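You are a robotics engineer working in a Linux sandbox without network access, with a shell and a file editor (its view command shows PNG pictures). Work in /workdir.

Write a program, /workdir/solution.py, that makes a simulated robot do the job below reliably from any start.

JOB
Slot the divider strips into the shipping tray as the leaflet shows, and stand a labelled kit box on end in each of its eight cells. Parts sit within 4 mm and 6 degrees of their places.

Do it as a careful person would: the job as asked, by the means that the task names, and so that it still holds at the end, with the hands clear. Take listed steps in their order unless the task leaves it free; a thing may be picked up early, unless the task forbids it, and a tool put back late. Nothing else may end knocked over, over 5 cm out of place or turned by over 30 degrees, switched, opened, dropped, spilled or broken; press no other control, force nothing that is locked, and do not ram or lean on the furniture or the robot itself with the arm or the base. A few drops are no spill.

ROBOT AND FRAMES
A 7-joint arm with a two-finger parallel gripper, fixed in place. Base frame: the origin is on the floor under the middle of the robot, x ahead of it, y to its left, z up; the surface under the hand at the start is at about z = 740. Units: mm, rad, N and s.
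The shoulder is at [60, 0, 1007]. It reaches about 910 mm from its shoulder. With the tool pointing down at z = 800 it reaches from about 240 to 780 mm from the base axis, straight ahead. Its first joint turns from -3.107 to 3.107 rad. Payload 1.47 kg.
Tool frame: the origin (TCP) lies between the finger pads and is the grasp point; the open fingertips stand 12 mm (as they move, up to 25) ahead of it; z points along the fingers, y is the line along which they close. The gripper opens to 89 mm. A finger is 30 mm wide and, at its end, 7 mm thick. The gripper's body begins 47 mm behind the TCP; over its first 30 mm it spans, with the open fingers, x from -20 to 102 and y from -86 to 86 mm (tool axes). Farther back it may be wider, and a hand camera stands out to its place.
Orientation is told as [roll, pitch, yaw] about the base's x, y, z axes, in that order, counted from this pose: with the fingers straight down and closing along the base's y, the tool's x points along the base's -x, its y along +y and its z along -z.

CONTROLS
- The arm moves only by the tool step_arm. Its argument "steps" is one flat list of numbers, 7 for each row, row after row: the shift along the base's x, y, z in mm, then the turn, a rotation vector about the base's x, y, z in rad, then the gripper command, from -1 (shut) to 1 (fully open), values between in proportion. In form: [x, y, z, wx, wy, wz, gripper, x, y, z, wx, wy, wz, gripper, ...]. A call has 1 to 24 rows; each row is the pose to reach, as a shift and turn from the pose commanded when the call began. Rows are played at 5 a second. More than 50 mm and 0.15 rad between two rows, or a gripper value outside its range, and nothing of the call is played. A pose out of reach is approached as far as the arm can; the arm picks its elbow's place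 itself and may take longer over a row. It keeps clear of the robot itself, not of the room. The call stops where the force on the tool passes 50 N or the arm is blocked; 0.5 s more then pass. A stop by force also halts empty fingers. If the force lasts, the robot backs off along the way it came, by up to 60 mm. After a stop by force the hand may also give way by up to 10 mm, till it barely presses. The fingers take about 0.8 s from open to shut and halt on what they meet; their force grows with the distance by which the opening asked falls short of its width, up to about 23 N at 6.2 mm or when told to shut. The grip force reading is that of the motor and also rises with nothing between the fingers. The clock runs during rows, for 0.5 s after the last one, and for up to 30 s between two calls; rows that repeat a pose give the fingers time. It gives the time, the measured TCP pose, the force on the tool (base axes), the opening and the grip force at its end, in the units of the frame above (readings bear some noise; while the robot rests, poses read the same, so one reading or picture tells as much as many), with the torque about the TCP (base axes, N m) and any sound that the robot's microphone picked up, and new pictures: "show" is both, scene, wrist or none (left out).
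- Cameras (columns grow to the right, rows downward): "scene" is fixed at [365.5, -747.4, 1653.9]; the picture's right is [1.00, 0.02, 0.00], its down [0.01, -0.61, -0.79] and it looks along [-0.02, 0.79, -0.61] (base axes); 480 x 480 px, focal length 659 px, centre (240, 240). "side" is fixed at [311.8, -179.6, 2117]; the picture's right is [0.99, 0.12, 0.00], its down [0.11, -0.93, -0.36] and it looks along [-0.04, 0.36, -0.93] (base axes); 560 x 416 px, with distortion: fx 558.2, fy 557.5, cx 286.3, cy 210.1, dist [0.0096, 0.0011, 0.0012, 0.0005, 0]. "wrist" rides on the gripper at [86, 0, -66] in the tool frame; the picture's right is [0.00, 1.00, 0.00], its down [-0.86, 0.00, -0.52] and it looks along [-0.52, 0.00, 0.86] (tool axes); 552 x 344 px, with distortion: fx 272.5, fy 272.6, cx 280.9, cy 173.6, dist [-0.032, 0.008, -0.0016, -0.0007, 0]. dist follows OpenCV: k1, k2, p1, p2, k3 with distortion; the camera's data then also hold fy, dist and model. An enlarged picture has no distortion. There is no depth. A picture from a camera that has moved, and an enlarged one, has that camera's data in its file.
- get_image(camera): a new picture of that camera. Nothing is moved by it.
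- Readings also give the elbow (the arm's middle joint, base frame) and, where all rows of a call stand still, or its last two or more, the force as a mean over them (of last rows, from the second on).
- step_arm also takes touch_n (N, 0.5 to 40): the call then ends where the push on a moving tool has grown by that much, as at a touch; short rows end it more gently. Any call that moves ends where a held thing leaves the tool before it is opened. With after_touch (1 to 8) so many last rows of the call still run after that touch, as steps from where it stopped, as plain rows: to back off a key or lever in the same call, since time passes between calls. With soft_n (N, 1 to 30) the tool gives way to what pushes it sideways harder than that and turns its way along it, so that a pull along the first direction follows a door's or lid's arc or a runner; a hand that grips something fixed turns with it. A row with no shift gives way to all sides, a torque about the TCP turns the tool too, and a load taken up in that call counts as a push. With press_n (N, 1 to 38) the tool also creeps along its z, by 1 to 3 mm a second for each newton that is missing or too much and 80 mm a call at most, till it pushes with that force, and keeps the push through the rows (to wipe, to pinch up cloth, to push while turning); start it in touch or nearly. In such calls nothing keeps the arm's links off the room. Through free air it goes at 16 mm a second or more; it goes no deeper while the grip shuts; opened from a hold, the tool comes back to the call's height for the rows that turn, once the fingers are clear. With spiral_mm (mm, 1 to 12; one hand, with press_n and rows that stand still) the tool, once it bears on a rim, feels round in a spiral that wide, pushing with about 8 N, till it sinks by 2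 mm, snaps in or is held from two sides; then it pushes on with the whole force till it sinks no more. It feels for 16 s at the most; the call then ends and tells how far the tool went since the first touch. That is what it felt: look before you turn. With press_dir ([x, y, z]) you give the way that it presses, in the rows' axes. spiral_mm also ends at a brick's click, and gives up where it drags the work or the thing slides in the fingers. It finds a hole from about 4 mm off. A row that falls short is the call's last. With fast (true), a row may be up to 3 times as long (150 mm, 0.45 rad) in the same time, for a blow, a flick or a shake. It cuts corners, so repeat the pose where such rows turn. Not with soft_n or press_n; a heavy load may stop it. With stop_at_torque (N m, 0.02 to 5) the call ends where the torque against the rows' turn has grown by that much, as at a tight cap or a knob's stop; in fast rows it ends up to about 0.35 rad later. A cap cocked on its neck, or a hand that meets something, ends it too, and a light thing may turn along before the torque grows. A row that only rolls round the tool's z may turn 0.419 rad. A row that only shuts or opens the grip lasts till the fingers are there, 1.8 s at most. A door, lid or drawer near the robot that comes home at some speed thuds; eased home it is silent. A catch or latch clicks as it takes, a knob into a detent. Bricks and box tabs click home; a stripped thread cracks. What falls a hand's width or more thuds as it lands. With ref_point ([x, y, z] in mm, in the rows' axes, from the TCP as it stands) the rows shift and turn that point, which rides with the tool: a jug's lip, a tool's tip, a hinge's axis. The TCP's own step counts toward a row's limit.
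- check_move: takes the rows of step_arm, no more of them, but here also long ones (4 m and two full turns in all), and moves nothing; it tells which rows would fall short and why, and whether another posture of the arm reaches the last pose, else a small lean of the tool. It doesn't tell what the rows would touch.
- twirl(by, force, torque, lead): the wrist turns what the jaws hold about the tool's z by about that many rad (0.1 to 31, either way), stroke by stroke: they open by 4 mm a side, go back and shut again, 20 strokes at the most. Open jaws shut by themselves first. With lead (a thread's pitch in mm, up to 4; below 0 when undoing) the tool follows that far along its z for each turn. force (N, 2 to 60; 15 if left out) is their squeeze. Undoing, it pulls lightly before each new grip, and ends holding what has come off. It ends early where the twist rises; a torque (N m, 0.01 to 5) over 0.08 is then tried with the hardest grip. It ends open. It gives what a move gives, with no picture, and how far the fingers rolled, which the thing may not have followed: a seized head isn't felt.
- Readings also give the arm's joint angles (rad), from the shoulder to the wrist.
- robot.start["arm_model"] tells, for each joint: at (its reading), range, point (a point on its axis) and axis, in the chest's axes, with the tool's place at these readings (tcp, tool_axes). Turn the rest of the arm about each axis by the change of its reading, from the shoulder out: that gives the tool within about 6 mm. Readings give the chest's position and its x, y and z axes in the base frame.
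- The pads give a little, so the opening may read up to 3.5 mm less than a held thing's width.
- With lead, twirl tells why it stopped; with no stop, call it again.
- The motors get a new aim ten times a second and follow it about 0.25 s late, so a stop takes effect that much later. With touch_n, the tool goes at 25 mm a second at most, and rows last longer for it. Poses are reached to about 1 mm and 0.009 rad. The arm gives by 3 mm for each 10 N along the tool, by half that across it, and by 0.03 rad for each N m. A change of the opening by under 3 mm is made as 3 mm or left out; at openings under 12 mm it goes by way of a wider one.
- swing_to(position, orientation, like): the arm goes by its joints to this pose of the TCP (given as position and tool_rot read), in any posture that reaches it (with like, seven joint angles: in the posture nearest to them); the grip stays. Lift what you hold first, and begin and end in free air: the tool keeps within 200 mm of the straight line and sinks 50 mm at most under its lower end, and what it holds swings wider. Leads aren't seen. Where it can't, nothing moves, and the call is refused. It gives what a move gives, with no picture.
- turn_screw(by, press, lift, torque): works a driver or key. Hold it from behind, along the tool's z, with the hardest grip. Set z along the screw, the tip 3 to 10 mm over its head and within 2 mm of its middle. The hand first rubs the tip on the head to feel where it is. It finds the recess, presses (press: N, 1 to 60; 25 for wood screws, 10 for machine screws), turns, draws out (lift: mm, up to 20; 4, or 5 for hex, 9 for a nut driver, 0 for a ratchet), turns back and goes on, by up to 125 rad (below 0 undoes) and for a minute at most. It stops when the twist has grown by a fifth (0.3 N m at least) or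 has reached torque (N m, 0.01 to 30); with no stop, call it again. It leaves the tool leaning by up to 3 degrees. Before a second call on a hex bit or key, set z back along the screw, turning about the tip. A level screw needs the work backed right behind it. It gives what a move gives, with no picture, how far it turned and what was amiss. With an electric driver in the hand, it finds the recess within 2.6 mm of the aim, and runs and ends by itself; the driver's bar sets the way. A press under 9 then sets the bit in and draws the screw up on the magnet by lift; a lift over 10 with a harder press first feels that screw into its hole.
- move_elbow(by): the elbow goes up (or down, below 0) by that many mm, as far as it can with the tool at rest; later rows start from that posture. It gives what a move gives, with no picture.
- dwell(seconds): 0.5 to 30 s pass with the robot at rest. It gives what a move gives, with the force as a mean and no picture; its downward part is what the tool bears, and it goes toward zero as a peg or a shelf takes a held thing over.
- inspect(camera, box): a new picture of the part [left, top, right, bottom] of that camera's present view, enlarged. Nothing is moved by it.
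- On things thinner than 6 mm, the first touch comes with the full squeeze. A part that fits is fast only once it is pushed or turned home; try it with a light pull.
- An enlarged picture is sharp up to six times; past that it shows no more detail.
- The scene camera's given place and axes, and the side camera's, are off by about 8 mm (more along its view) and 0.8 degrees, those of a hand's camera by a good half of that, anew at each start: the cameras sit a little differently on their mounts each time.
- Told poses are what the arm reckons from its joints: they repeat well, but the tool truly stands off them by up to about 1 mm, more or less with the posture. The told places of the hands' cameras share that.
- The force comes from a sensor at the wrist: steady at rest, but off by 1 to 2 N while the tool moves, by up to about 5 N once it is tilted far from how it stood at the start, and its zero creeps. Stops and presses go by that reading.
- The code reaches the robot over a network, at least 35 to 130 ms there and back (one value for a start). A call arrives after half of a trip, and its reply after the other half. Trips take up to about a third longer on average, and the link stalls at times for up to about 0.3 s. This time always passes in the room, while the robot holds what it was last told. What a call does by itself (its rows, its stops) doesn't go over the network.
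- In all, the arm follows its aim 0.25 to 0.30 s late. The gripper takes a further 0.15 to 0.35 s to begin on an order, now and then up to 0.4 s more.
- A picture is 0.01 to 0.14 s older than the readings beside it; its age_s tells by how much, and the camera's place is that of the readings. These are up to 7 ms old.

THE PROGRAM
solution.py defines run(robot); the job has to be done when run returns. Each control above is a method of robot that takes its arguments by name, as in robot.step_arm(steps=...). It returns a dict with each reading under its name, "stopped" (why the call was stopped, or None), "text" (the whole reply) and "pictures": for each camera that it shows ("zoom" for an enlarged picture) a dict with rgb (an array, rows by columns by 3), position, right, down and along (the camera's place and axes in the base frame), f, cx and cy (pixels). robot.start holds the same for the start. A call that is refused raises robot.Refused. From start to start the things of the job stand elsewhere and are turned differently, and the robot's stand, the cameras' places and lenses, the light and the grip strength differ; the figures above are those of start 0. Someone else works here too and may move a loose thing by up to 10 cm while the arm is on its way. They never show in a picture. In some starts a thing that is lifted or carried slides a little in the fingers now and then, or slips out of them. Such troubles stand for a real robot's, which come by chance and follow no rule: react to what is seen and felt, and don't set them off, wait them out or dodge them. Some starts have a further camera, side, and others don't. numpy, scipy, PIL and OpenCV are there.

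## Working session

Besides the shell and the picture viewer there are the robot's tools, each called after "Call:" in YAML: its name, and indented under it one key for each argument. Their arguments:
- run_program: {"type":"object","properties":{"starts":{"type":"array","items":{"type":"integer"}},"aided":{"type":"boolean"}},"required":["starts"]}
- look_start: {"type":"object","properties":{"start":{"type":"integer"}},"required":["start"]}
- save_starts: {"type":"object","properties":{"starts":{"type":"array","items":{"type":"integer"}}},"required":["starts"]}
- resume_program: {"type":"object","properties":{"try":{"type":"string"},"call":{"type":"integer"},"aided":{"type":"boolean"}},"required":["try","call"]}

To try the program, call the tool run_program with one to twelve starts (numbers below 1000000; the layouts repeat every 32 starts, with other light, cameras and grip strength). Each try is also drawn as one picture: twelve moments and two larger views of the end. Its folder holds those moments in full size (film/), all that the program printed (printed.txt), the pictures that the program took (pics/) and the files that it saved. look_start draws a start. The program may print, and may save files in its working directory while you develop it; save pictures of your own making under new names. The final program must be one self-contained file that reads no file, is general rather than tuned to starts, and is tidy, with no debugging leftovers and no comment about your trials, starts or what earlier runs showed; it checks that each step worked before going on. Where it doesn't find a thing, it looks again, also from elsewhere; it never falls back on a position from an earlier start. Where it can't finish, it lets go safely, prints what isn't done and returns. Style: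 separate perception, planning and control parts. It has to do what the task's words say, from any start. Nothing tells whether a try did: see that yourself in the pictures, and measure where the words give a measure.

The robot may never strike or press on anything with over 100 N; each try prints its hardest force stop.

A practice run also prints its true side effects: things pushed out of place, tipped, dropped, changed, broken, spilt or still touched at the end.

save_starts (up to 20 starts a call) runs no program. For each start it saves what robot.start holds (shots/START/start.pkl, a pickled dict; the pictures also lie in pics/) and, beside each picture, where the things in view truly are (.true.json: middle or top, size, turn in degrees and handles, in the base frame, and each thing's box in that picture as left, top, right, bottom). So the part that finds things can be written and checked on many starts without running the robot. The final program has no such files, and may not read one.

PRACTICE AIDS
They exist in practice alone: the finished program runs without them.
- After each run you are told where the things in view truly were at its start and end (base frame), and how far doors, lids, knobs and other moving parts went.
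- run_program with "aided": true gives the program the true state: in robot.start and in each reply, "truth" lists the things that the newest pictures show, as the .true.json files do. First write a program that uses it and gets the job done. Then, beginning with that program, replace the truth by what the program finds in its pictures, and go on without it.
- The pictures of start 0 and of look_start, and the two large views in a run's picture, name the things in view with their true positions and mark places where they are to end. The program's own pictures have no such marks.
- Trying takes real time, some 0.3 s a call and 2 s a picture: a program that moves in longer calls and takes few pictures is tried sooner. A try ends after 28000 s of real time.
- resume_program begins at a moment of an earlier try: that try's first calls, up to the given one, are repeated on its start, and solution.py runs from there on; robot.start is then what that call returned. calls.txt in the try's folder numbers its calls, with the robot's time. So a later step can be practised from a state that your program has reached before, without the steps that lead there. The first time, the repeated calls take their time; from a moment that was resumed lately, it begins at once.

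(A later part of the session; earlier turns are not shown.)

```bash
cd /workdir && cat src/30_plan.py src/40_control.py
```

```text
# ======================================================================================
# Planning
# ======================================================================================

TWIST_LIMIT = 155 * DEG


def within_reach(tool, pivot=None):
    """The tool pose, leaned outward about the pivot as far as is needed to reach it."""
    pivot = apply(tool, 40 * Z) if pivot is None else pivot
    axis = unit(np.cross(pivot - SHOULDER, Z))
    for angle in np.arange(0, 50, 0.5) * DEG:
        leaned = turned_about(tool, pivot, axis * angle)
        if spare_reach(leaned) > 0:
            break
    return leaned


def raised(tool, by):
    return within_reach(shifted(tool, by * Z))


def sweep(start, goal, inward=0.0):
    """Tool poses from start to goal round the arm's first axis, wound the way the last joint allows."""
    ends = []
    for tool in (start, goal):
        lean, heading = lean_and_heading(tool)
        angle = bearing(tool[:3, 3])
        wound = angle + twist(tool)
        ends.append([angle, radius(tool[:3, 3]), tool[2, 3], wound + wrap(heading - wound), *lean])
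    count = int(max(apart(start, goal)[0] / 12, abs(ends[1][3] - ends[0][3]) / 0.08)) + 2
    values = np.linspace(*ends, count)
    values[:, 1] -= inward * np.sin(np.linspace(0, np.pi, count))
    return [within_reach(pose(polar(*value[:3]), turn(value[4:]) @ pointing_down(value[3])))
            for value in values[1:-1]] + [goal]


def clearance(points, frames, blocks, most=60.0):
    """The least distance between the blocks and points that are carried through these poses."""
    cloud = np.concatenate([apply(frame, points) for frame in frames])
    for block in blocks:
        corners = block.corners()
        near = cloud[cloud[:, 2] < corners[:, 2].max() + most]
        near = near[((near > corners.min(axis=0) - most) & (near < corners.max(axis=0) + most)).all(axis=1)]
        most = block.distance(near).min(initial=most)
        if most < 0:
            break
    return most


def plan_route(start, goal, points, blocks, margin):
    """Legs from start to goal: up, across at the lowest height that keeps the margin, and down."""
    best, widest = None, 4.0
    for rise, inward in itertools.product((0, 15, 30, 45, 60, 80, 100, 125, 150, 175, 220, 280), (0, 50, 110)):
        height = goal[2, 3] + rise
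        first, last = raised(start, max(height - start[2, 3], 0)), raised(goal, rise)
        across = sweep(first, last, inward)
        room = clearance(points, [first, *across], blocks, margin)
        if room > widest + 1 or room >= margin:
            best, widest = [sweep(start, first), across, sweep(last, goal)], room
        if room >= margin:
            break
    return best


def view_pose(camera_on_tool, point, distance, twisted, pitch):
    """The tool pose that has the point a little above the picture's middle, clear of the fingers."""
    axes = pointing_down(bearing(point) + twisted) @ turn(Y * pitch)
    camera = pose(axes=axes) @ camera_on_tool
    return within_reach(pose(point - apply(camera, (0, -0.09 * distance, distance)), axes), point)


class Grip:
    """A way to take a part by its faces: the tool's pose in the part's frame, and the opening to come with."""

    def __init__(self, tool, opening, cost):
        self.tool, self.opening, self.cost = tool, opening, cost


def grips_of(model):
    """Grips at the top edge, square ones first.

    A strip is taken off its middle: there the fingers miss the strip that crosses it, and the camera
    sees its near end.
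    """
    offset, depth = {BOX: (0.0, -6.0), WHITE: (27.0, 5.0), BEIGE: (34.0, 5.0)}[model]
    grips = []
    for side, pitch, skew in itertools.product((1, -1), range(-28, 29, 4), range(-24, 25, 2)):
        square = pose((side * offset, 0, model.size[2] - depth), pointing_down(0 if side > 0 else np.pi))
        tool = turned_about(square, apply(square, 15 * Z), (skew * X + pitch * Y) * DEG)
        for gap, cost in ((16, 0), (9, 6)):
            opening = int(model.size[1] + gap + abs(skew) // 4 * 2)
            grips.append(Grip(tool, opening, cost + abs(pitch) + 2 * abs(skew) + 10 * (skew != 0)))
    return grips


def is_square(hold):
    """Whether the part lies flat between the pads and hangs about straight down."""
    return abs(hold[2, 1]) < 2 * DEG and hold[2, 2] < -np.cos(18 * DEG)


def placing_pose(model, target, hold, tray):
    """The tool pose that brings a held part to the target, and what speaks against it.

    The camera sees the tray best from outside its rim.
    """
    options = []
    for frame in like_poses(model, target):
        tool = frame @ inverse(hold)
        inward = tool[:3, 0] @ (tray[:3, 3] - target[:3, 3]) > 20
        options.append((frame, 5 * inward + abs(twist(tool)) + 100 * (abs(twist(tool)) > TWIST_LIMIT)))
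    return min(options, key=lambda option: option[1])


def choose_grip(scene, part, place):
    """The best grip that the arm reaches and that has room, or None."""
    grips = []
    for grip in grips_of(part.model):
        tool = part.frame @ grip.tool
        if min(spare_reach(tool), spare_reach(shifted(tool, 25 * Z))) > 1 and abs(twist(tool)) < TWIST_LIMIT:
            grip.cost += placing_pose(part.model, scene.target(place), inverse(grip.tool), scene.tray.frame)[1]
            grip.cost += 0.5 * abs(twist(tool))
            grips.append(grip)
    blocks = scene.blocks(but=part)
    for grip in sorted(grips, key=lambda grip: grip.cost)[:150]:
        approach = [shifted(part.frame @ grip.tool, rise * Z) for rise in (0, 30)]
        if clearance(hand_points(grip.opening), approach, blocks, 2.0) >= 2.0:
            return grip
    return None


def choose_part(scene, place):
    """The loose part that is easiest to take for this place, with its grip."""
    options = [(part, choose_grip(scene, part, place)) for part in scene.loose if part.model is place.model]
    options = [(part, grip) for part, grip in options if grip]
    return min(options, key=lambda option: option[1].cost + radius(option[0].middle) / 20, default=(None, None))


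def free_spot(scene, box):
    """An upright pose for a box on a clear part of the table, well within reach and near where it is."""
    table = cv2.convexHull(np.float32(scene.footings))
    blocks = scene.blocks(but=box) + [scene.tray.block]
    start = box.frame[:3, 3]
    spots = [start + (x, y, 0) for x, y in itertools.product(range(-400, 401, 20), repeat=2)]
    spots = [spot for spot in spots
             if 380 < radius(spot) < 670 and cv2.pointPolygonTest(table, tuple(spot[:2]), True) > 45]
    for margin, spot in itertools.product((45.0, 22.0), sorted(spots, key=lambda spot: np.linalg.norm(spot - start))):
        frame = level_pose(*spot[:2], TABLE, yaw_of(box.frame) + bearing(spot) - bearing(start))
        if clearance(BOX.skin, [frame], blocks, margin) >= margin:
            return frame
    return None


def entry_height(scene, place):
    """How far above its place a part is when it enters, and when it is clear of all that is in the tray."""
    tops = [TRAY_SIZE[2]] + [other.block.corners()[:, 2].max() for other in scene.seated]
    return max(top for top in tops if top < BOX.size[2]) - place.frame[2, 3], max(tops) - place.frame[2, 3]


def release_offset(scene, place):
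    """Where to let go, from the place (tray's axes): beside a seated box only the fingertips have room."""
    sides = [np.sign(other.frame[1, 3] - place.frame[1, 3]) for other in scene.seated
             if other.model is place.model is BOX and apart(other.frame, place.frame)[0] < 1.1 * PITCH]
    return np.array([0, -0.5 * sum(sides), 11.0]) if sides else -2.0 * Z


# ======================================================================================
# Control
# ======================================================================================

class Trouble(Exception):
    """A step didn't go as planned."""


class Arm:
    """Moves the tool through poses and works the gripper."""

    ROW_TIME, ROW_TURN, ROWS = 0.2, 0.14, 20

    def __init__(self, robot):
        self.robot = robot
        self.reading = robot.start
        self.asked_opening = robot.start["opening"]

    @property
    def tool(self):
        spin = Rotation.from_euler("xyz", self.reading["tool_rot"]).as_matrix()
        return pose(self.reading["position"], spin @ pointing_down(np.pi))

    @property
    def opening(self):
        return self.reading["opening"]

    def _call(self, control, **arguments):
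        """Makes a call; tells whether it ended early at a touch that was asked for."""
        try:
            self.reading = control(**arguments)
        except self.robot.Refused as refusal:
            raise Trouble(f"a move was refused: {refusal}") from refusal
        stopped = self.reading["stopped"]
        if stopped and not ("touch_n" in arguments and "as was asked" in stopped):
            raise Trouble(f"the arm {stopped}")
        return bool(stopped)

    def _play(self, rows, **options):
        start, steps = self.tool, []
        for row in rows:
            steps += [*(row[:3, 3] - start[:3, 3]), *rotvec_of(row[:3, :3] @ start[:3, :3].T),
                      np.clip(2 * self.asked_opening / FULL_OPENING - 1, -1, 1)]
        touched = self._call(self.robot.step_arm, steps=[float(value) for value in steps], **options)
        if not touched and "press_n" not in options and np.any(np.array(apart(self.tool, rows[-1])) > (6.0, 0.05)):
            raise Trouble("the arm fell short of its goal")
        return touched

    def follow(self, path, speed=200.0, touch=None):
        """Goes through tool poses, easing in and out; with `touch` (N) it tells whether it ended at a touch."""
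        path = [self.tool, *path]
        lengths = [max(np.divide(apart(a, b), (speed * self.ROW_TIME, self.ROW_TURN))) for a, b in zip(path, path[1:])]
        marks = np.concatenate([[0], np.cumsum(np.maximum(lengths, 1e-6))])
        places = interp1d(marks, np.array(path)[:, :3, 3], axis=0)
        turns = Slerp(marks, Rotation.from_matrix(np.array(path)[:, :3, :3]))
        cuts = np.linspace(0, marks[-1], int(marks[-1] // self.ROWS) + 2)
        for begin, end in zip(cuts, cuts[1:]):
            count = int(np.ceil(end - begin))
            paces = np.ones(count) if touch else np.r_[0.3, 0.7, np.ones(count - 1), 0.6, 0.2, 0]
            stops = np.minimum(begin + (end - begin) * np.cumsum(paces) / paces.sum(), end)
            rows = [pose(place, axes) for place, axes in zip(places(stops), turns(stops).as_matrix())]
            if self._play(rows, **({"touch_n": touch} if touch else {})):
                return True
        return False

    def move(self, goal, **how):
        return self.follow([goal], **how)

    def settle(self, goal):
        """Goes to a pose and takes out most of what the arm misses it by."""
        for share in (1.0, 0.6, 0.6):
            distance, angle = apart(self.tool, goal)
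            if distance < 0.55 and angle < 0.005:
                break
            miss = inverse(self.tool) @ goal
            share = share if distance > 1.5 else 0.6
            self.move(nudged(self.tool, share * np.r_[miss[:3, 3], rotvec_of(miss)]), speed=80.0)

    def grip(self, opening):
        self.asked_opening = opening
        self._play([self.tool])

    @property
    def askew(self):
        """Whether the elbow has drifted out of the arm's upright plane."""
        return abs(self.reading["joint angles"][2]) > 0.35

    def swing(self, goal):
        """Goes by the joints to a pose in free air, and has the elbow in the arm's plane there."""
        joints = self.reading["joint angles"]
        spin = Rotation.from_matrix(goal[:3, :3] @ pointing_down(np.pi).T)
        like = [bearing(goal[:3, 3]), joints[1], 0, joints[3], 0, joints[5], -twist(goal)]
        self._call(self.robot.swing_to, position=goal[:3, 3].tolist(), orientation=spin.as_euler("xyz").tolist(),
                   like=[float(angle) for angle in like])


class Cameras:
    """Takes views with the hand's camera and with the fixed one."""

    def __init__(self, robot, arm):
        self.robot, self.arm = robot, arm
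        self.mount = np.eye(4)   # how the hand's camera sits, from its told pose
        self.offset = None       # the move from the fixed camera's told pose to its true one, once known
        self.first = {name: View(robot.start["pictures"][name], np.eye(4)) for name in ("wrist", "scene")}
        self.on_tool = inverse(arm.tool) @ self.first["wrist"].told

    def near(self):
        reply = self.robot.inspect(camera="wrist", box=[0, 0, *self.first["wrist"].rgb.shape[1::-1]])
        fingers = [block.grown(0.5).at(self.arm.tool) for block in finger_blocks(self.arm.opening + 2)]
        return View(reply["pictures"]["zoom"], self.mount, fingers)

    def afar(self, point, span=380.0):
        """An enlarged view from the fixed camera, `span` mm wide round a point."""
        arm, whole = self.arm, self.first["scene"]
        offset = np.eye(4) if self.offset is None else self.offset
        pixel, depth = whole.project(apply(inverse(offset), point))
        size = np.array(whole.rgb.shape[1::-1])
        half = int(min(span * whole.focal / depth, *size) / 2)
        middle = np.clip(pixel.astype(int), half, size - half)
        reply = self.robot.inspect(camera="scene", box=np.r_[middle - half, middle + half].tolist())
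        hand = [block.at(arm.tool) for block in finger_blocks(arm.opening) + body_blocks(arm.opening)]
        view = View(reply["pictures"]["zoom"], np.eye(4), hand + arm_blocks(arm.tool, arm.reading["elbow"]))
        view.mount = inverse(view.told) @ offset @ view.told
        return view

    def both(self, point):
        """The hand's view and, if the fixed camera's pose is known well, its view of a point."""
        return [self.near()] + ([] if self.offset is None else [self.afar(point)])
```

```bash
cd /workdir && cat src/50_job.py
```

```text
# ======================================================================================
# The job
# ======================================================================================

class Packer:
    """Fills the tray's places one by one, and takes stock anew whenever a step goes amiss."""

    TRIES = 3

    def __init__(self, robot):
        self.arm = Arm(robot)
        self.cameras = Cameras(robot, self.arm)
        overview = self.cameras.first["scene"]
        self.work_bearing = bearing(overview.on_level(overview.centre, TABLE))
        self.scene, self.lost_at = None, None
        self.held, self.hold = None, None   # the part in the fingers, and its pose in the tool frame

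    # ---- getting about and looking ----

    def travel(self, goal, margin=20.0):
        """Goes to a tool pose on a route that is clear of all that is known."""
        points = hand_points(int(max(self.arm.opening, self.arm.asked_opening)))
        if self.held:
            points = np.vstack([points, apply(self.hold, self.held.model.skin)])
        blocks = self.scene.blocks(but=self.held) if self.scene else []
        legs = plan_route(self.arm.tool, goal, points, blocks, margin)
        if not legs:
            raise Trouble("there is no clear route")
        for leg in legs:
            if np.any(np.array(apart(self.arm.tool, leg[-1])) > (1.5, 0.01)):
                self.arm.follow(leg, speed=140.0 if self.held else 230.0)

    def look_at(self, point, twisted=90, pitch=0.3, distance=300.0):
        """A view of a point from high enough to be clear of the leaflet."""
        self.travel(view_pose(self.cameras.on_tool, point, distance, twisted * DEG, pitch))
        return self.cameras.near()

    def look_along(self, reach, half_angle, twisted=90):
        """Views along an arc over the table."""
        leftmost = min(self.work_bearing + half_angle * DEG, MAST_BEARING - 8 * DEG * (reach > 600))
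        angles = np.linspace(self.work_bearing - half_angle * DEG, leftmost, 7)
        if bearing(self.arm.tool[:3, 3]) > self.work_bearing:
            angles = angles[::-1]
        return [self.look_at(polar(angle, reach, TABLE + 110), twisted) for angle in angles]

    def look_around(self, point):
        """Views of one spot from all sides."""
        spot = polar(min(bearing(point), MAST_BEARING - 10 * DEG), np.clip(radius(point), 400, 720), TABLE + 80)
        return [self.look_at(spot, twisted, pitch) for twisted, pitch in ((140, 0.0), (90, 0.5), (0, 0.0), (-90, -0.2))]

    def straighten_arm(self):
        self.arm.asked_opening = FULL_OPENING
        self.arm.follow(sweep(self.arm.tool, raised(self.arm.tool, max(TABLE + 370 - self.arm.tool[2, 3], 0))))
        self.arm.swing(pose(polar(self.work_bearing, 450, TABLE + 370), pointing_down(self.work_bearing + 90 * DEG)))

    def calibrate(self, views):
        """Finds the tray, and from more views of it how the camera sits on the hand."""
        fits = [fit for view in views for fit in find_resting([view], TRAY, pose(TABLE * Z), 3)]
        fits = [fit_pose([fit.matches[0][0]], TRAY, fit.frame, freedom((8, 8, 18), (0, 0, 1)), grain=2.0)
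                for fit in fits if fit.matches]
        best = max(fits, key=lambda fit: fit.merit, default=None)
        trace("first tray", None, best)
        if not best or not best.holds(0.4, 9.0):
            raise Trouble("the tray wasn't found")
        tray = best.frame
        views += self.look_around(tray[:3, 3])
        for _ in range(2):
            result = calibrate_mount(views, tray)
            if not result:
                raise Trouble("the tray wasn't seen well enough")
            self.cameras.mount, tray = result
        trace(f"mount {self.cameras.mount[:3, 3]} {rotvec_of(self.cameras.mount) / DEG} tray {tray[:3, 3]}", None)
        self.scene = Scene(facing_the_robot(tray))

    def take_stock(self):
        """Looks the table over; where things are missing, looks again from other places."""
        self.straighten_arm()
        views = []
        for reach, half_angle, twisted in ((560, 60, 90), (700, 50, 90), (420, 80, 60)):
            views += self.look_along(reach, half_angle, twisted)
            if not self.scene:
                with contextlib.suppress(Trouble):
                    self.calibrate(views)
            elif not self.scene.find_tray(views):
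                continue
            if not self.scene:
                continue
            self.work_bearing = bearing(self.scene.tray.middle)
            for place in PLACES:
                if place not in self.scene.seated and self.scene.is_seated(place, self.scene.fit_at(place, views)):
                    self.scene.seat(place)
            self.scene.find_loose(views)
            if self.cameras.offset is None:
                view = self.cameras.afar(self.scene.tray.middle, 440.0)
                self.cameras.offset = calibrate_fixed(view, self.scene.tray, self.scene.blocks(but=self.scene.tray))
                trace(f"offset {None if self.cameras.offset is None else self.cameras.offset.tolist()}", None)
            trace("stock " + str([(t.model.name[:5], *np.round(t.middle[:2]).tolist()) for t in self.scene.others()]), None)
            if LEAFLET in self.scene.fixtures and not any(map(self.scene.lacking, (WHITE, BEIGE, BOX))):
                return
            if self.lost_at is not None:
                self.look_around(self.lost_at)
                raise SystemError("fallen part")
        if not self.scene:
            raise Trouble("the tray wasn't found")

    # ---- taking a part ----

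    def pick(self, part, grip):
        arm, scene = self.arm, self.scene
        arm.asked_opening = 70
        self.travel(raised(part.frame @ grip.tool, 70 if part.model is BOX else 115), margin=12.0)
        view = self.cameras.near()
        if not scene.confirm(part, [view], on_the_level(part.frame, 9, 4)) or scene.gone(view, but=part):
            raise Trouble(f"the {part.model.name} or a part near it isn't where it was")
        arm.asked_opening = grip.opening
        arm.follow(sweep(arm.tool, raised(part.frame @ grip.tool, 40)), speed=120.0)
        if arm.move(part.frame @ grip.tool, touch=4.0):
            raise Trouble(f"the fingers met something on their way to the {part.model.name}")
        if not scene.confirm(part, [self.cameras.near()], freedom((6, 3, 1), (0.5, 0.5, 2)), support=0.35):
            raise Trouble(f"the {part.model.name} isn't between the fingers")
        arm.grip(0)
        if not -3.0 < arm.opening - part.model.size[1] < 6.0:
            raise Trouble(f"the fingers didn't close on the {part.model.name}")
        self.held, self.hold = part, inverse(arm.tool) @ part.frame
        arm.move(raised(arm.tool, 12 if part.model is BOX else 24), speed=50.0)
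        self.measure_hold(self.cameras.both(part.middle), roll=4 + abs(grip.tool[1, 2]) / DEG)

    def measure_hold(self, views, roll=1.0):
        """Finds how the part now sits in the fingers; it may have slid or turned between the pads."""
        part = self.held
        if self.arm.opening < part.model.size[1] - 3.0:
            raise Trouble(f"the {part.model.name} slipped out of the fingers")
        part.frame = self.arm.tool @ self.hold
        pads = pose(apply(inverse(self.hold), 12 * Z))
        near = fit_pose(views, part.model, part.frame, freedom((3, 1.4, 3), (roll, 1.5, 0.7), pads))
        rough = search_pose(views, part.model, part.frame, freedom((12, 0, 14), (roll, 14, 0), pads), 2.5)
        far = fit_pose(views, part.model, rough, freedom((3, 1.4, 6), (1, 1.5, 0.7), pads))
        trace("hold", part, near, far)
        fit = far if far.count > 1.05 * near.count else near
        if not fit.holds(0.35, 3.0):
            raise Trouble(f"the {part.model.name} wasn't made out in the fingers")
        part.frame, self.hold = fit.frame, inverse(self.arm.tool) @ fit.frame

    def let_go(self):
        self.arm.grip(max(self.arm.opening + 5.5, 16))
        self.held = None
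        self.arm.move(raised(self.arm.tool, 35), speed=50.0)

    def set_down(self):
        """Stands the held box on a clear spot from which it can be taken squarely."""
        box = self.held
        spot = free_spot(self.scene, box)
        if spot is None:
            raise Trouble("there is no room to set the box down")
        self.travel(shifted(spot, 14 * Z) @ inverse(self.hold), margin=10.0)
        self.measure_hold(self.cameras.both(spot[:3, 3] + 75 * Z), roll=4.0)
        self.arm.move(shifted(spot, 6 * Z) @ inverse(self.hold), speed=60.0)
        self.arm.move(shifted(spot, -2 * Z) @ inverse(self.hold), speed=10.0, touch=3.0)
        self.arm.grip(self.arm.opening + 10)
        self.let_go()
        box.frame = spot

    # ---- putting it in its place ----

    def tool_for(self, place, offset):
        """The tool pose that has the held part at an offset (tray's axes) from its place."""
        tray = self.scene.tray.frame
        frame, _ = placing_pose(place.model, tray @ place.frame, self.hold, tray)
        return shifted(frame, tray[:3, :3] @ offset) @ inverse(self.hold)

    def sight_tray(self, views):
        return self.scene.confirm(self.scene.tray, views, on_the_level(self.scene.tray.frame, 6, 2), support=0.55)

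    def follow_tray(self):
        """Looks for the tray round where it was, with the part still in the fingers."""
        views = []
        for twisted in (90, 0, -90)[::1 if twist(self.arm.tool) > 0 else -1]:
            heading = bearing(self.scene.tray.middle) + twisted * DEG
            tool = pose(np.r_[self.scene.tray.middle[:2], TABLE + 400], pointing_down(heading)) @ pose(70 * X)
            self.travel(within_reach(tool))
            views.append(self.cameras.near())
            views[-1].screens.append(self.held.model.hull.at(self.arm.tool @ self.hold))
        self.held.frame = self.arm.tool @ self.hold
        if not self.scene.find_tray(views):
            raise Trouble("the tray isn't where it was")

    def line_up(self, place, height):
        """Measures the hold and the tray and brings the part over its place; tells whether the tray was there."""
        for _ in range(3):
            views = self.cameras.both((self.scene.tray.middle + self.arm.tool[:3, 3] - 50 * Z) / 2)
            self.measure_hold(views)
            if not self.sight_tray(views):
                return False
            goal = within_reach(self.tool_for(place, np.r_[release_offset(self.scene, place)[:2], height]))
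            distance, angle = apart(self.arm.tool, goal)
            self.arm.settle(goal)
            if distance < 4 and angle < 1.5 * DEG:
                break
        return True

    def insert(self, place):
        entry, clear = entry_height(self.scene, place)
        offset = release_offset(self.scene, place)
        for nudge in ((0, 0), (0, 0), (0, 0), (1.2, 0), (-1.2, 0), (0, 1.2), (0, -1.2)):
            self.travel(within_reach(self.tool_for(place, (clear + 22) * Z)))
            if not self.line_up(place, clear + 22):
                self.follow_tray()
                continue
            if self.arm.move(self.tool_for(place, np.r_[offset[:2], entry + 5]), touch=5.0):
                continue
            if not self.line_up(place, entry + 5):
                continue
            aside = offset + place.frame[:3, :2] @ nudge
            self.arm.settle(self.tool_for(place, np.r_[aside[:2], entry + 5]))
            self.arm.move(self.tool_for(place, aside), touch=6.0)
            left = (self.arm.tool @ self.hold)[2, 3] - self.scene.target(place)[2, 3]
            trace(f"left {left:.1f}", None)
            if left < (24 if place.model is BOX else 5):
                self.held.frame = self.scene.target(place)
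                self.let_go()
                return
        raise Trouble(f"the {place.model.name} didn't go into its place")

    def check(self, part, place):
        """Looks from above and from the front whether the part sits in its place."""
        arm, scene = self.arm, self.scene
        arm.asked_opening = FULL_OPENING
        arm.move(raised(arm.tool, 55 if place.model is BOX else 110))
        views = [self.cameras.near()]
        aside = arm.tool[:3, 1] * np.sign(arm.tool[:3, 1] @ (SHOULDER - arm.tool[:3, 3]))
        arm.move(within_reach(shifted(arm.tool, 70 * aside + 10 * Z)))
        views.append(self.cameras.near())
        if arm.askew:
            arm.swing(arm.tool)
        scene.confirm(scene.tray, views, on_the_level(scene.tray.frame, 6, 2), support=0.4)
        scene.loose.remove(part)
        if not scene.is_seated(place, scene.fit_at(place, views)):
            raise Trouble(f"the {place.model.name} doesn't sit in its place")
        scene.seat(place)

    def fill(self, place):
        for _ in range(3):
            part, grip = choose_part(self.scene, place)
            if not part:
                raise Trouble(f"no {place.model.name} is there to be taken")
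            trace(f"--- place {PLACES.index(place)} from {part.middle} grip cost {grip.cost:.0f} open {grip.opening}", None)
            self.pick(part, grip)
            if is_square(self.hold) or part.model is not BOX:
                self.insert(place)
                self.check(part, place)
                return
            self.set_down()
        raise Trouble(f"no square grip on the {place.model.name} was found")

    def free_hand(self):
        """After trouble: lets go of what the fingers hold, where that is safe."""
        if self.held and self.arm.opening > self.held.model.size[1] - 3.0:
            if self.held.model is BOX:
                self.set_down()
            else:
                self.arm.move(shifted(self.arm.tool, (TABLE + 40 - self.arm.tool[2, 3]) * Z), touch=4.0)
                self.let_go()
        elif self.arm.asked_opening == 0:
            self.lost_at = self.arm.tool[:3, 3]
            self.let_go()
        self.held = None

    def pack(self):
        stale = True
        for place in PLACES:
            for _ in range(self.TRIES):
                try:
                    if stale:
                        self.free_hand()
                        self.take_stock()
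                    stale = False
                    if place not in self.scene.seated:
                        self.fill(place)
                    break
                except Trouble as trouble:
                    print(f"Looking again: {trouble}.")
                    stale = True
            else:
                print("NOT DONE from place", PLACES.index(place))
                return
        print("DONE")


def run(robot):
    Packer(robot).pack()
```

```bash
cd /workdir && cat dev/harness.py dev/trace.py dev/exp4.py dev/ed.py dev/sum.sh dev/util.py dev/final.py dev/slides.py; ls runs dev viz | head -150
```

```text
import pickle as _pk, traceback as _tb, time as _tm, copy as _cp
_MODELS = {m.name: m for m in (BOX, WHITE, BEIGE, LEAFLET, HOLDER)}
def _snap(p):
    if p is None or not getattr(p, 'scene', None): return None
    s = p.scene
    return _cp.deepcopy(dict(mount=p.cameras.mount, offset=p.cameras.offset, tray=s.tray.frame, seated=[PLACES.index(x) for x in s.seated],
                loose=[(t.model.name, t.frame) for t in s.loose], fixtures=[(t.model.name, t.frame) for t in s.fixtures.values()],
                footings=np.array(s.footings), bearing=p.work_bearing, hold=p.hold, asked=p.arm.asked_opening,
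                held=s.loose.index(p.held) if p.held in s.loose else None))
def _restore(p, d):
    p.cameras.mount, p.cameras.offset, p.work_bearing = d['mount'], d['offset'], d['bearing']
    s = p.scene = Scene(d['tray'])
    for k in d['seated']: s.seat(PLACES[k])
    s.loose = [Thing(_MODELS[n], f) for n, f in d['loose']]
    s.fixtures = {_MODELS[n]: Thing(_MODELS[n], f) for n, f in d['fixtures']}
    s.footings = list(d['footings']); p.hold = d['hold']; p.arm.asked_opening = d['asked']
    p.held = None if d['held'] is None else s.loose[d['held']]
class _Rec:
    def __init__(s, r):
        s._r = r; s.start = r.start; s.Refused = r.Refused; s.packer = None; s.hook = None; s.truth = []
        s.log = [('start', {}, s._strip(r.start))]
    def _strip(s, rep):
        d = dict(rep); d['pictures'] = {k: {a: b for a, b in v.items() if a != 'rgb'} for k, v in rep.get('pictures', {}).items()}
        return d
    def __getattr__(s, name):
        def call(**kw):
            s.log[-1][2]['state'] = _snap(s.packer)
            if s.hook: kw = s.hook(name, kw)
            rep = getattr(s._r, name)(**kw)
            s.log.append((name, kw, s._strip(rep)))
            if rep.get('truth') and rep.get('pictures'): s.truth = rep['truth']
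            if 'position' in rep and name != 'inspect':
                print('  #%d t%.0f' % (len(s.log) - 1, rep['t']), rep['position'], rep['tool_rot'], rep['contact_force'], rep['opening'], (rep['stopped'] or '')[11:60], *[l for l in rep['text'].split('\n') if l.startswith(('heard', 'out of'))])
            return rep
        return call
def run(robot):
    rec = _Rec(robot)
    np.set_printoptions(precision=2, suppress=True, linewidth=200)
    g = globals()
    try:
        if 'RESUME' in g:
            folder, call = RESUME
            old = _pk.load(open(f'/workdir/runs/{folder}/log.pkl', 'rb'))
            rec.start = _pk.load(open(f'/workdir/runs/{folder}/first.pkl', 'rb'))
            p = Packer(rec)
            rec.log = old[:call + 1]
            for n, k, r in rec.log: r['earlier'] = True
            p.arm.reading = [r for n, k, r in rec.log if n != 'inspect' and 'position' in r][-1]
            _restore(p, old[call][2]['state'])
        else:
            p = Packer(rec)
        _pk.dump(rec.start, open('first.pkl', 'wb'))
        rec.packer = p
        if 'experiment' in g: experiment(p, rec)
        else: p.pack()
    except Exception:
        print('CRASH', _tb.format_exc())
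    rec.log[-1][2]['state'] = _snap(rec.packer)
    _pk.dump(rec.log, open('log.pkl', 'wb'))
    import resource; print('cpu', _tm.process_time(), 'MB', resource.getrusage(0).ru_maxrss // 1024)
    print(' ' * 3000)


def trace(tag, thing, *fits):
    out = []
    for f in fits:
        if f is None: continue
        d = f.frame if thing is None else inverse(thing.frame) @ f.frame
        out.append('%s s%.2f n%d d%.1f [%s]' % (f.model.name[:5], f.support, f.count, f.doubt, ' '.join('%.1f' % v for v in np.r_[d[:3, 3], rotvec_of(d) / DEG])))
    print(tag, ' | '.join(out))


RESUME = ('011_start4', 183)
def seen(p, rec, tag, at):
    p.cameras.afar(at, 300)
    t = [t for t in rec.truth if t['tilt'] > 10]
    print('H', tag, [(x['centre'], x['yaw'], x['tilt'], x['foot_top_z']) for x in t], p.arm.reading['contact_force'])
    return t
def experiment(p, rec):
    """Lay a box flat right of the holder, then roll it up."""
    arm = p.arm
    part, grip = choose_part(p.scene, PLACES[5])
    grip.tool = shifted(grip.tool, -12 * Z)
    p.pick(part, grip)
    spot = level_pose(775, -60, TABLE + 3, -45 * DEG)
    p.travel(shifted(spot, 30 * Z) @ inverse(p.hold))
    edge = apply(spot, -21 * Y)
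    arm.follow([turned_about(spot, edge, spot[:3, 0] * a * DEG) @ inverse(p.hold) for a in range(0, 50, 5)], speed=80.)
    arm.grip(89)
    arm.move(arm.tool @ pose(-60 * Z))
    p.held = None; p.scene.loose.remove(part)
    arm.move(shifted(arm.tool, 80 * Z))
    at = np.array([690, -70, 780.])
    for roll, squeeze, push in ((13, 0, 0.3), (17, 0, 0.3), (20, 0, 0.15)):
        try: attempt(p, rec, at, roll * DEG, squeeze, push)
        except Trouble as e: print('H', e)
        arm.asked_opening = 89
        arm.move(shifted(arm.tool, 70 * Z))
        t = seen(p, rec, 'after', at)[0]
        if t['foot_top_z'][1] > 830:
            base = level_pose(*t['centre'][:2], TABLE, -135 * DEG)
            tool = base @ pose((0, 0, 98), pointing_down(0))
            p.travel(shifted(tool, 100 * Z)); arm.move(tool); arm.grip(0)
            arm.follow([shifted(turned_about(tool, apply(base, 21 * Y), -base[:3, 0] * a * DEG), 2 * Z + a * 0.3 * base[:3, 1]) for a in range(0, 36, 5)], speed=80.)
            arm.grip(89); arm.move(raised(arm.tool, 50))
def attempt(p, rec, at, roll, squeeze, push):
    arm = p.arm
    t = seen(p, rec, 'flat', at)[0]
    base = level_pose(*t['centre'][:2], TABLE, (t['yaw'] - 90) * DEG) @ pose(-49 * Y)
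    vb = 42 - 88.8 * np.sin(roll)
    tool = turned_about(pose((0, 98 - 44.4, vb + fingertips(88.8)), pointing_down(0)), np.array([0, 98., vb]), -roll * X)
    p.travel(base @ shifted(tool, (0, 5, 50)))
    arm.move(base @ shifted(tool, (0, 5, 5)), touch=4.)
    arm.move(base @ shifted(tool, (0, -3, 5)), touch=4.)
    arm._play([arm.tool] * 5, press_n=13., press_dir=[0, 0, -1])
    edge = apply(base, -3 * Y)
    arm.asked_opening = 89 - squeeze
    start = arm.tool
    at_angle = lambda a: shifted(turned_about(start, edge, base[:3, 0] * a * DEG), -base[:3, 1] * min(a, 30) * push)
    for _ in range(8):
        a0 = apart(start, arm.tool)[1] / DEG
        if a0 > 77: break
        a1 = min(a0 + 30, 80)
        off = arm.tool[:3, 3] - at_angle(a0)[:3, 3]
        try: arm._play([shifted(at_angle(a), off) for a in np.linspace(a0, a1, int((a1 - a0) / 1.7) + 2)[1:]], press_n=13., press_dir=[0, 0, -1])
        except Trouble as e: print('H', str(e)[:50])
        seen(p, rec, f'roll {apart(start, arm.tool)[1] / DEG:.0f} {arm.opening}', at)
    arm.move(shifted(arm.tool, -30 * base[:3, 1] + 12 * Z), speed=30.)
    seen(p, rec, 'end', at)
    arm.move(arm.tool @ pose(-30 * Z), speed=30.)
def sub(f,*pairs):
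    import glob
    f=glob.glob('/workdir/src/'+f+'*')[0] if f[0].isdigit() else f
    s=open(f).read()
    for a,b in zip(pairs[::2],pairs[1::2]):
        if isinstance(a,tuple):
            i=s.index(a[0]); j=s.index(a[1],i) if a[1] else len(s); s=s[:i]+b+s[j:]
        else:
            assert s.count(a)==1,(f,a,s.count(a)); s=s.replace(a,b)
    open(f,'w').write(s)
#!/bin/bash
cd /workdir; for d in runs/$1_*; do echo "== ${d#runs/}"; grep -nE "Looking again|DONE|CRASH|^cpu|heard|left the tool|^[A-Za-z]*Error|Not done" $d/printed.txt | cut -c1-${2:-190}; done
import os; os.environ["OMP_NUM_THREADS"]=os.environ["OPENBLAS_NUM_THREADS"]="1"
import json,glob,sys,os,pickle
sys.path.insert(0,'/workdir')
exec(''.join(open(f).read() for f in sorted(glob.glob('/workdir/src/*.py'))))
exec(open('/workdir/dev/trace.py').read())
from PIL import Image
from mont import mont
np.set_printoptions(precision=2,suppress=True,linewidth=160)
def loadpic(path):
    d=json.load(open(path[:-4]+'.json')); d['rgb']=np.array(Image.open(path).convert('RGB')); return d
def draw(view,items,s=2,blocks=()):
    im=cv2.resize(view.rgb.astype(np.uint8),None,fx=s,fy=s,interpolation=cv2.INTER_CUBIC)
    for model,fit in items:
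        fr=fit.frame if hasattr(fit,'frame') else fit
        P=apply(fr,model.points); ok=view.sees(P,[b.grown(-.3).at(fr) for b in model.opaque]+list(blocks))
        good=set()
        for m in getattr(fit,'matches',()):
            if m[0] is view: good=set(m[1])
        for i,p in zip(np.flatnonzero(ok),view.project(P[ok])[0]):
            cv2.circle(im,tuple(int(round(x)) for x in ((p+.5)*s-.5)*16),20,(0,255,0) if i in good else (255,0,0),-1,cv2.LINE_AA,4)
    return im
def v6(T): return np.r_[T[:3,3],rotvec_of(T)/DEG]
def loadrun(d):
    """list of (name,kw,reply) with rgb restored"""
    d=d if d.startswith('/') else '/workdir/runs/'+d
    log=pickle.load(open(glob.glob(d+'/**/log.pkl',recursive=True)[0],'rb'))
    files={}
    for f in sorted(glob.glob(d+'/pics/*.png'),key=lambda f:int(os.path.basename(f).split('_')[0])): files.setdefault(f[:-4].split('_')[-1],[]).append(f)
    for name,kw,rep in log:
        for cam,p in rep['pictures'].items():
            if files.get(cam):
                p['file']=files[cam].pop(0); p['rgb']=np.array(Image.open(p['file']).convert('RGB'))
    return log
def tool_of(rep): return pose(rep['position'],Rotation.from_euler('xyz',rep['tool_rot']).as_matrix()@pointing_down(np.pi))
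def runviews(log,mount=np.eye(4)):
    V=[];last=None
    for k,(name,kw,rep) in enumerate(log):
        if name=='inspect':
            if kw['camera']!='wrist': continue
            v=View(rep['pictures']['zoom'],mount,[b.grown(1.5).at(tool_of(last)) for b in finger_blocks(last['opening'])])
            v.call=k; v.truth=rep.get('truth'); v.tool=tool_of(last); V.append(v)
        elif 'position' in rep: last=rep
    return V
def truths(log):
    T={}
    for n,k,r in log:
        for t in r.get('truth',[]): T.setdefault((t['name'],tuple(t['centre'])),t)
    return list(T.values())
def tpose(t): return level_pose(*t['centre'][:2],t['foot_top_z'][0],t['yaw']*DEG)
STARTS=(0,3,4,5,6,7,8,9,11,13,16)
def data006(s):
    m,T=pickle.load(open('/workdir/dev/mounts006.pkl','rb'))[s]
    log=loadrun(f'006_start{s}'); return runviews(log,m),truths(log),T
def runmount(d):
    import re
    l=[l for l in open(f'/workdir/runs/{d}/printed.txt') if l.startswith('mount')][0]
    a,b,c=[np.array(x.split(),float) for x in re.findall(r'\[(.*?)\]',l)]
    return pose(a,turn(b*DEG))
def rv(d):
    log=loadrun(d); return log,{v.call:v for v in runviews(log,runmount(d))}
exec(open('/workdir/dev/util.py').read())
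def plainlog(d): return pickle.load(open(f'/workdir/runs/{d}/log.pkl','rb'))
if __name__=='__main__':
  for d in sys.argv[1:]:
    log=plainlog(d)
    T=[r['truth'] for n,k,r in log if r.get('truth')][-1]
    if d==sys.argv[1]: print(T[0]); print(T[-1]); print([t for t in T if 'box' in t['name']][0])
    tr=[t for t in T if 'tray' in t['name']][0]; F=tpose(tr)
    print(d,' '.join('(%.1f %.1f %.1f)'%tuple(apply(inverse(F),t['centre'])) for t in T if 'box' in t['name'] or 'divider' in t['name']))
import sys; sys.path.insert(0,'/workdir/dev')
a=sys.argv[1:]; 
from final import *
# true in-hand motion of the held part, from the aided logs
for d in sorted(x.split('/')[-2] for p in a for x in glob.glob(f'/workdir/runs/{p}*/log.pkl')):
    log=plainlog(d); last=log[0][2]; ref=None; out=[]; picks=0
    for k,(n,kw,r) in enumerate(log):
        if n!='inspect' and 'position' in r:
            last=r
            if r.get('stopped') and 'left the tool' in r['stopped']: out.append(f'p{picks} #{k} OUT z{r["position"][2]:.0f} dt{r["t"]-t0:.0f}')
            shut=n=='step_arm' and kw['steps'][-1]<-0.95
            if n=='step_arm' and not shut: ref=None
            elif shut and ref is None and seen:
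                T=tool_of(r); c=[t for t in seen if 'box' in t['name'] or 'divider' in t['name']]
                if not c: continue
                t=min(c,key=lambda t:np.linalg.norm(np.array(t['centre'])-apply(T,55*Z)))
                ref=apply(inverse(T),t['centre']); name=t['name']; picks+=1; t0=r['t']; z0=T[2,3]
        if r.get('truth') and r['pictures']:
            seen=r['truth']
            if ref is not None:
                T=tool_of(last); c=[apply(inverse(T),t['centre']) for t in seen if t['name']==name]
                if c:
                    p=min(c,key=lambda p:np.linalg.norm(p-ref))
                    if 2.2<np.linalg.norm(p-ref)<60: out.append(f'p{picks}{name[0]} #{k} dt{last["t"]-t0:.0f} dz{T[2,3]-z0:.0f} {np.round(p-ref).astype(int)}'); ref=p
    print(d,'picks',picks,'; '.join(out[:8]))
dev:
aided1.py
base0.py
collect1.py
collect2.py
ed.py
exp1.py
exp2.py
exp3.py
exp4.py
final.py
harness.py
mounts006.pkl
post.py
slides.py
stop.py
sum.sh
t1.py
t2.py
t3.py
t4.py
t5.py
t6.py
t7.py
trace.py
util.py

runs:
002_start1
003_start1
004_start0
005_start1
005_start2
005_start3
005_start4
005_start5
005_start6
005_start7
005_start8
006_start0
006_start11
006_start13
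006_start16
006_start2
006_start3
006_start4
006_start5
006_start6
006_start7
006_start8
006_start9
007_start2
008_start0
008_start2
009_start1
009_start3
009_start4
009_start5
009_start6
009_start7
009_start8
009_start9
010_start1
010_start12
010_start16
010_start8
011_start4
012_start4
013_start4
014_start4
015_start4
016_start4
017_start4
018_start4
019_start4

viz:
a.png
b.png
c.png
d.png
m_scene0.png
m_scene1.png
m_side0.png
m_side1.png
m_wrist0.png
m_wrist1.png
```

View /workdir/start0/pics/000_scene.png

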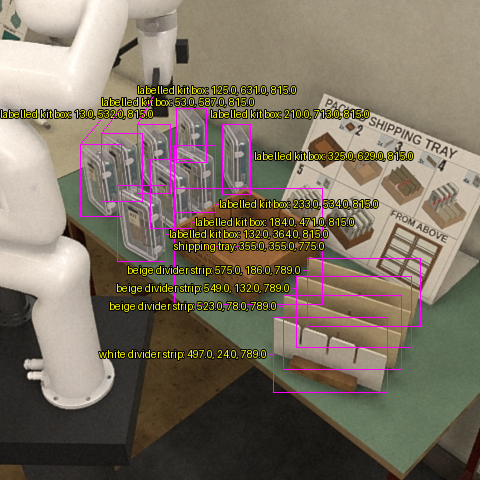

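```bash
cd /workdir && python3 dev/final.py 009_start1 009_start3 009_start4 009_start5 009_start6 009_start7 009_start8 009_start9 008_start0 008_start2 | cut -c1-420; cat start0/pics/000_scene.json | head -50; ls runs/009_start1 runs/009_start1/film; ls shots | head -30
```

```text
{'name': 'shipping tray', 'centre': [431.0, 425.0, 775.0], 'size': [230.0, 216.0, 70.0], 'yaw': -43.0, 'tilt': 0, 'foot_top_z': [740.0, 810.0]}
{'name': 'labelled kit box', 'centre': [246.0, 739.0, 815.0], 'size': [98.0, 42.0, 150.0], 'yaw': -66.0, 'tilt': 0, 'foot_top_z': [740.0, 890.0]}
{'name': 'labelled kit box', 'centre': [190.0, 453.0, 815.0], 'size': [98.0, 42.0, 150.0], 'yaw': -32.0, 'tilt': 0, 'foot_top_z': [740.0, 890.0]}
009_start1 (1.7 -10.7 82.0) (273.4 -30.8 49.0) (284.0 28.3 49.0) (294.6 87.4 49.0) (-195.4 -143.9 75.0) (-220.3 -48.2 75.0) (-226.6 36.2 75.0) (-198.4 152.7 75.0) (-366.1 -130.8 75.0) (-391.9 -37.3 75.0) (-355.0 24.4 75.0) (-349.4 103.5 75.0)
{"position": [365.5, -747.4, 1653.9], "right": [0.9997, 0.0228, 0.0], "down": [0.0139, -0.6121, -0.7906], "along": [-0.018, 0.7904, -0.6123], "f": 659.4, "cx": 240.0, "cy": 240.0, "age_s": 0.097}runs/009_start1:
calls.txt
film
film.png
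log.pkl
pics
printed.txt
solution.py

runs/009_start1/film:
00_0s.png
01_20s.png
02_75s.png
03_94s.png
04_114s.png
05_134s.png
06_171s.png
07_201s.png
08_236s.png
09_301s.png
10_416s.png
11_499s.png
0
1
10
11
12
13
14
15
16
17
18
19
2
3
4
5
6
7
8
9Traceback (most recent call last):
  File "/workdir/dev/final.py", line 5, in <module>
    log=plainlog(d)
  File "/workdir/dev/final.py", line 2, in plainlog
    def plainlog(d): return pickle.load(open(f'/workdir/runs/{d}/log.pkl','rb'))
                                        ~~~~^^^^^^^^^^^^^^^^^^^^^^^^^^^^^^^^^^^
FileNotFoundError: [Errno 2] No such file or directory: '/workdir/runs/009_start3/log.pkl'
```

```bash
cd /workdir && for d in runs/008_* runs/009_*; do [ -f $d/log.pkl ] && python3 dev/final.py ${d#runs/} | tail -1 | cut -c1-420; done; ls shots/3 shots/3/pics; python3 -c "
import json;d=json.load(open('/workdir/shots/3/pics/000_scene.true.json'));print(json.dumps(d)[:1500])"; ls pics
```

```text
008_start0 (331.6 -102.5 52.0) (314.0 -75.0 49.0) (294.9 -20.5 49.0) (275.1 36.1 49.0) (-164.0 -151.3 75.0) (-202.9 -38.9 75.0) (-212.8 40.3 75.0) (-215.0 172.5 75.0) (-367.0 -116.7 75.0) (-377.6 -49.5 75.0) (-357.8 32.5 75.0) (-355.7 150.6 75.0)
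008_start2 (-0.0 0.0 51.0) (0.9 49.5 51.0) (-0.0 0.0 51.0) (-0.2 -50.2 51.0) (-54.6 75.2 80.0) (-55.4 25.7 80.0) (-50.8 -76.9 80.0) (53.3 -26.4 80.0) (-55.6 -25.9 80.0) (55.8 76.1 80.0) (52.8 24.5 80.0) (-65.2 -5.9 319.0)
009_start1 (1.7 -10.7 82.0) (273.4 -30.8 49.0) (284.0 28.3 49.0) (294.6 87.4 49.0) (-195.4 -143.9 75.0) (-220.3 -48.2 75.0) (-226.6 36.2 75.0) (-198.4 152.7 75.0) (-366.1 -130.8 75.0) (-391.9 -37.3 75.0) (-355.0 24.4 75.0) (-349.4 103.5 75.0)
009_start4 (0.7 0.7 51.0) (0.5 50.2 51.0) (0.0 0.0 51.0) (0.2 -49.6 51.0) (-55.3 25.6 80.0) (-54.8 75.8 80.0) (53.6 76.5 80.0) (51.9 -23.3 80.0) (-50.9 -25.7 80.0) (-55.5 -72.9 80.0) (53.1 26.3 80.0) (54.8 -75.8 80.0)
009_start5 (0.6 0.8 51.0) (1.5 50.2 51.0) (0.6 0.8 51.0) (1.3 -49.8 51.0) (-53.4 75.3 80.0) (-52.9 -25.3 80.0) (53.8 74.7 80.0) (54.3 25.5 80.0) (-54.3 25.9 80.0) (-50.8 -75.7 80.0) (54.7 -23.7 80.0) (54.8 -75.1 80.0)
009_start6 (-0.7 0.7 51.0) (-0.3 49.5 51.0) (0.0 -0.0 51.0) (-0.4 -50.2 51.0) (-52.8 73.9 80.0) (-55.0 -26.7 80.0) (54.7 74.8 80.0) (54.0 -25.7 80.0) (-55.3 24.2 80.0) (-55.4 -75.5 80.0) (50.1 24.4 80.0) (55.0 -75.9 80.0)
009_start7 (-0.0 -0.0 51.0) (0.4 50.2 51.0) (-0.0 -0.0 51.0) (0.3 -49.5 51.0) (-53.6 76.0 80.0) (-54.3 -24.5 80.0) (-56.2 -73.4 80.0) (53.2 -25.0 80.0) (-55.4 27.1 80.0) (52.6 75.4 80.0) (52.2 25.2 80.0) (52.9 -75.3 80.0)
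009_start8 (-0.6 0.8 51.0) (0.4 49.8 51.0) (-0.6 0.8 51.0) (-1.0 -49.0 51.0) (-52.7 75.6 80.0) (-54.2 -23.3 80.0) (52.7 75.5 80.0) (54.9 -23.1 80.0) (-55.8 27.5 80.0) (-57.2 -71.3 80.0) (53.1 26.3 80.0) (53.3 -76.4 80.0)
shots/3:
pics
start.pkl

shots/3/pics:
000_scene.json
000_scene.png
000_scene.true.json
000_side.json
000_side.png
000_side.true.json
000_wrist.json
000_wrist.png
000_wrist.true.json
{"time_s": 0.0, "things": [{"name": "shipping tray", "centre": [482.0, 255.0, 775.0], "size": [230.0, 216.0, 70.0], "yaw": -29.0, "tilt": 0, "foot_top_z": [740.0, 810.0], "box": [195, 226, 325, 338]}, {"name": "white divider strip", "centre": [624.0, 14.0, 789.0], "size": [203.0, 4.0, 88.0], "yaw": -51.0, "tilt": 0, "foot_top_z": [745.0, 833.0], "box": [279, 319, 340, 427]}, {"name": "beige divider strip", "centre": [671.0, 52.0, 789.0], "size": [217.0, 4.0, 88.0], "yaw": -51.0, "tilt": 0, "foot_top_z": [745.0, 833.0], "box": [300, 307, 370, 418]}, {"name": "beige divider strip", "centre": [718.0, 89.0, 789.0], "size": [217.0, 4.0, 88.0], "yaw": -51.0, "tilt": 0, "foot_top_z": [745.0, 833.0], "box": [323, 298, 397, 405]}, {"name": "beige divider strip", "centre": [764.0, 127.0, 789.0], "size": [217.0, 4.0, 88.0], "yaw": -51.0, "tilt": 0, "foot_top_z": [745.0, 833.0], "box": [345, 289, 422, 393]}, {"name": "labelled kit box", "centre": [255.0, 332.0, 815.0], "size": [98.0, 42.0, 150.0], "yaw": -35.0, "tilt": 0, "foot_top_z": [740.0, 890.0], "box": [162, 201, 199, 262]}, {"name": "labelled kit box", "centre": [295.0, 399.0, 815.0], "size": [98.0, 42.0, 150.0], "yaw": -45.0, "tilt": 0, "foot_top_z": [740.0, 890.0], "box": [188, 188, 219, 249]}, {"name": "labelled kit box", "centre": [360.0, 440.0, 815.0], "size": [98.0, 42.0, 150.0], "yaw": -47.0, "tilt": 0, "foot_top_z": [740.0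, 890.0], "box": [216, 183, 245, 242]}, {"name": "labelled kit box", "centre": [444.0, 516.0, 815.0], 
```

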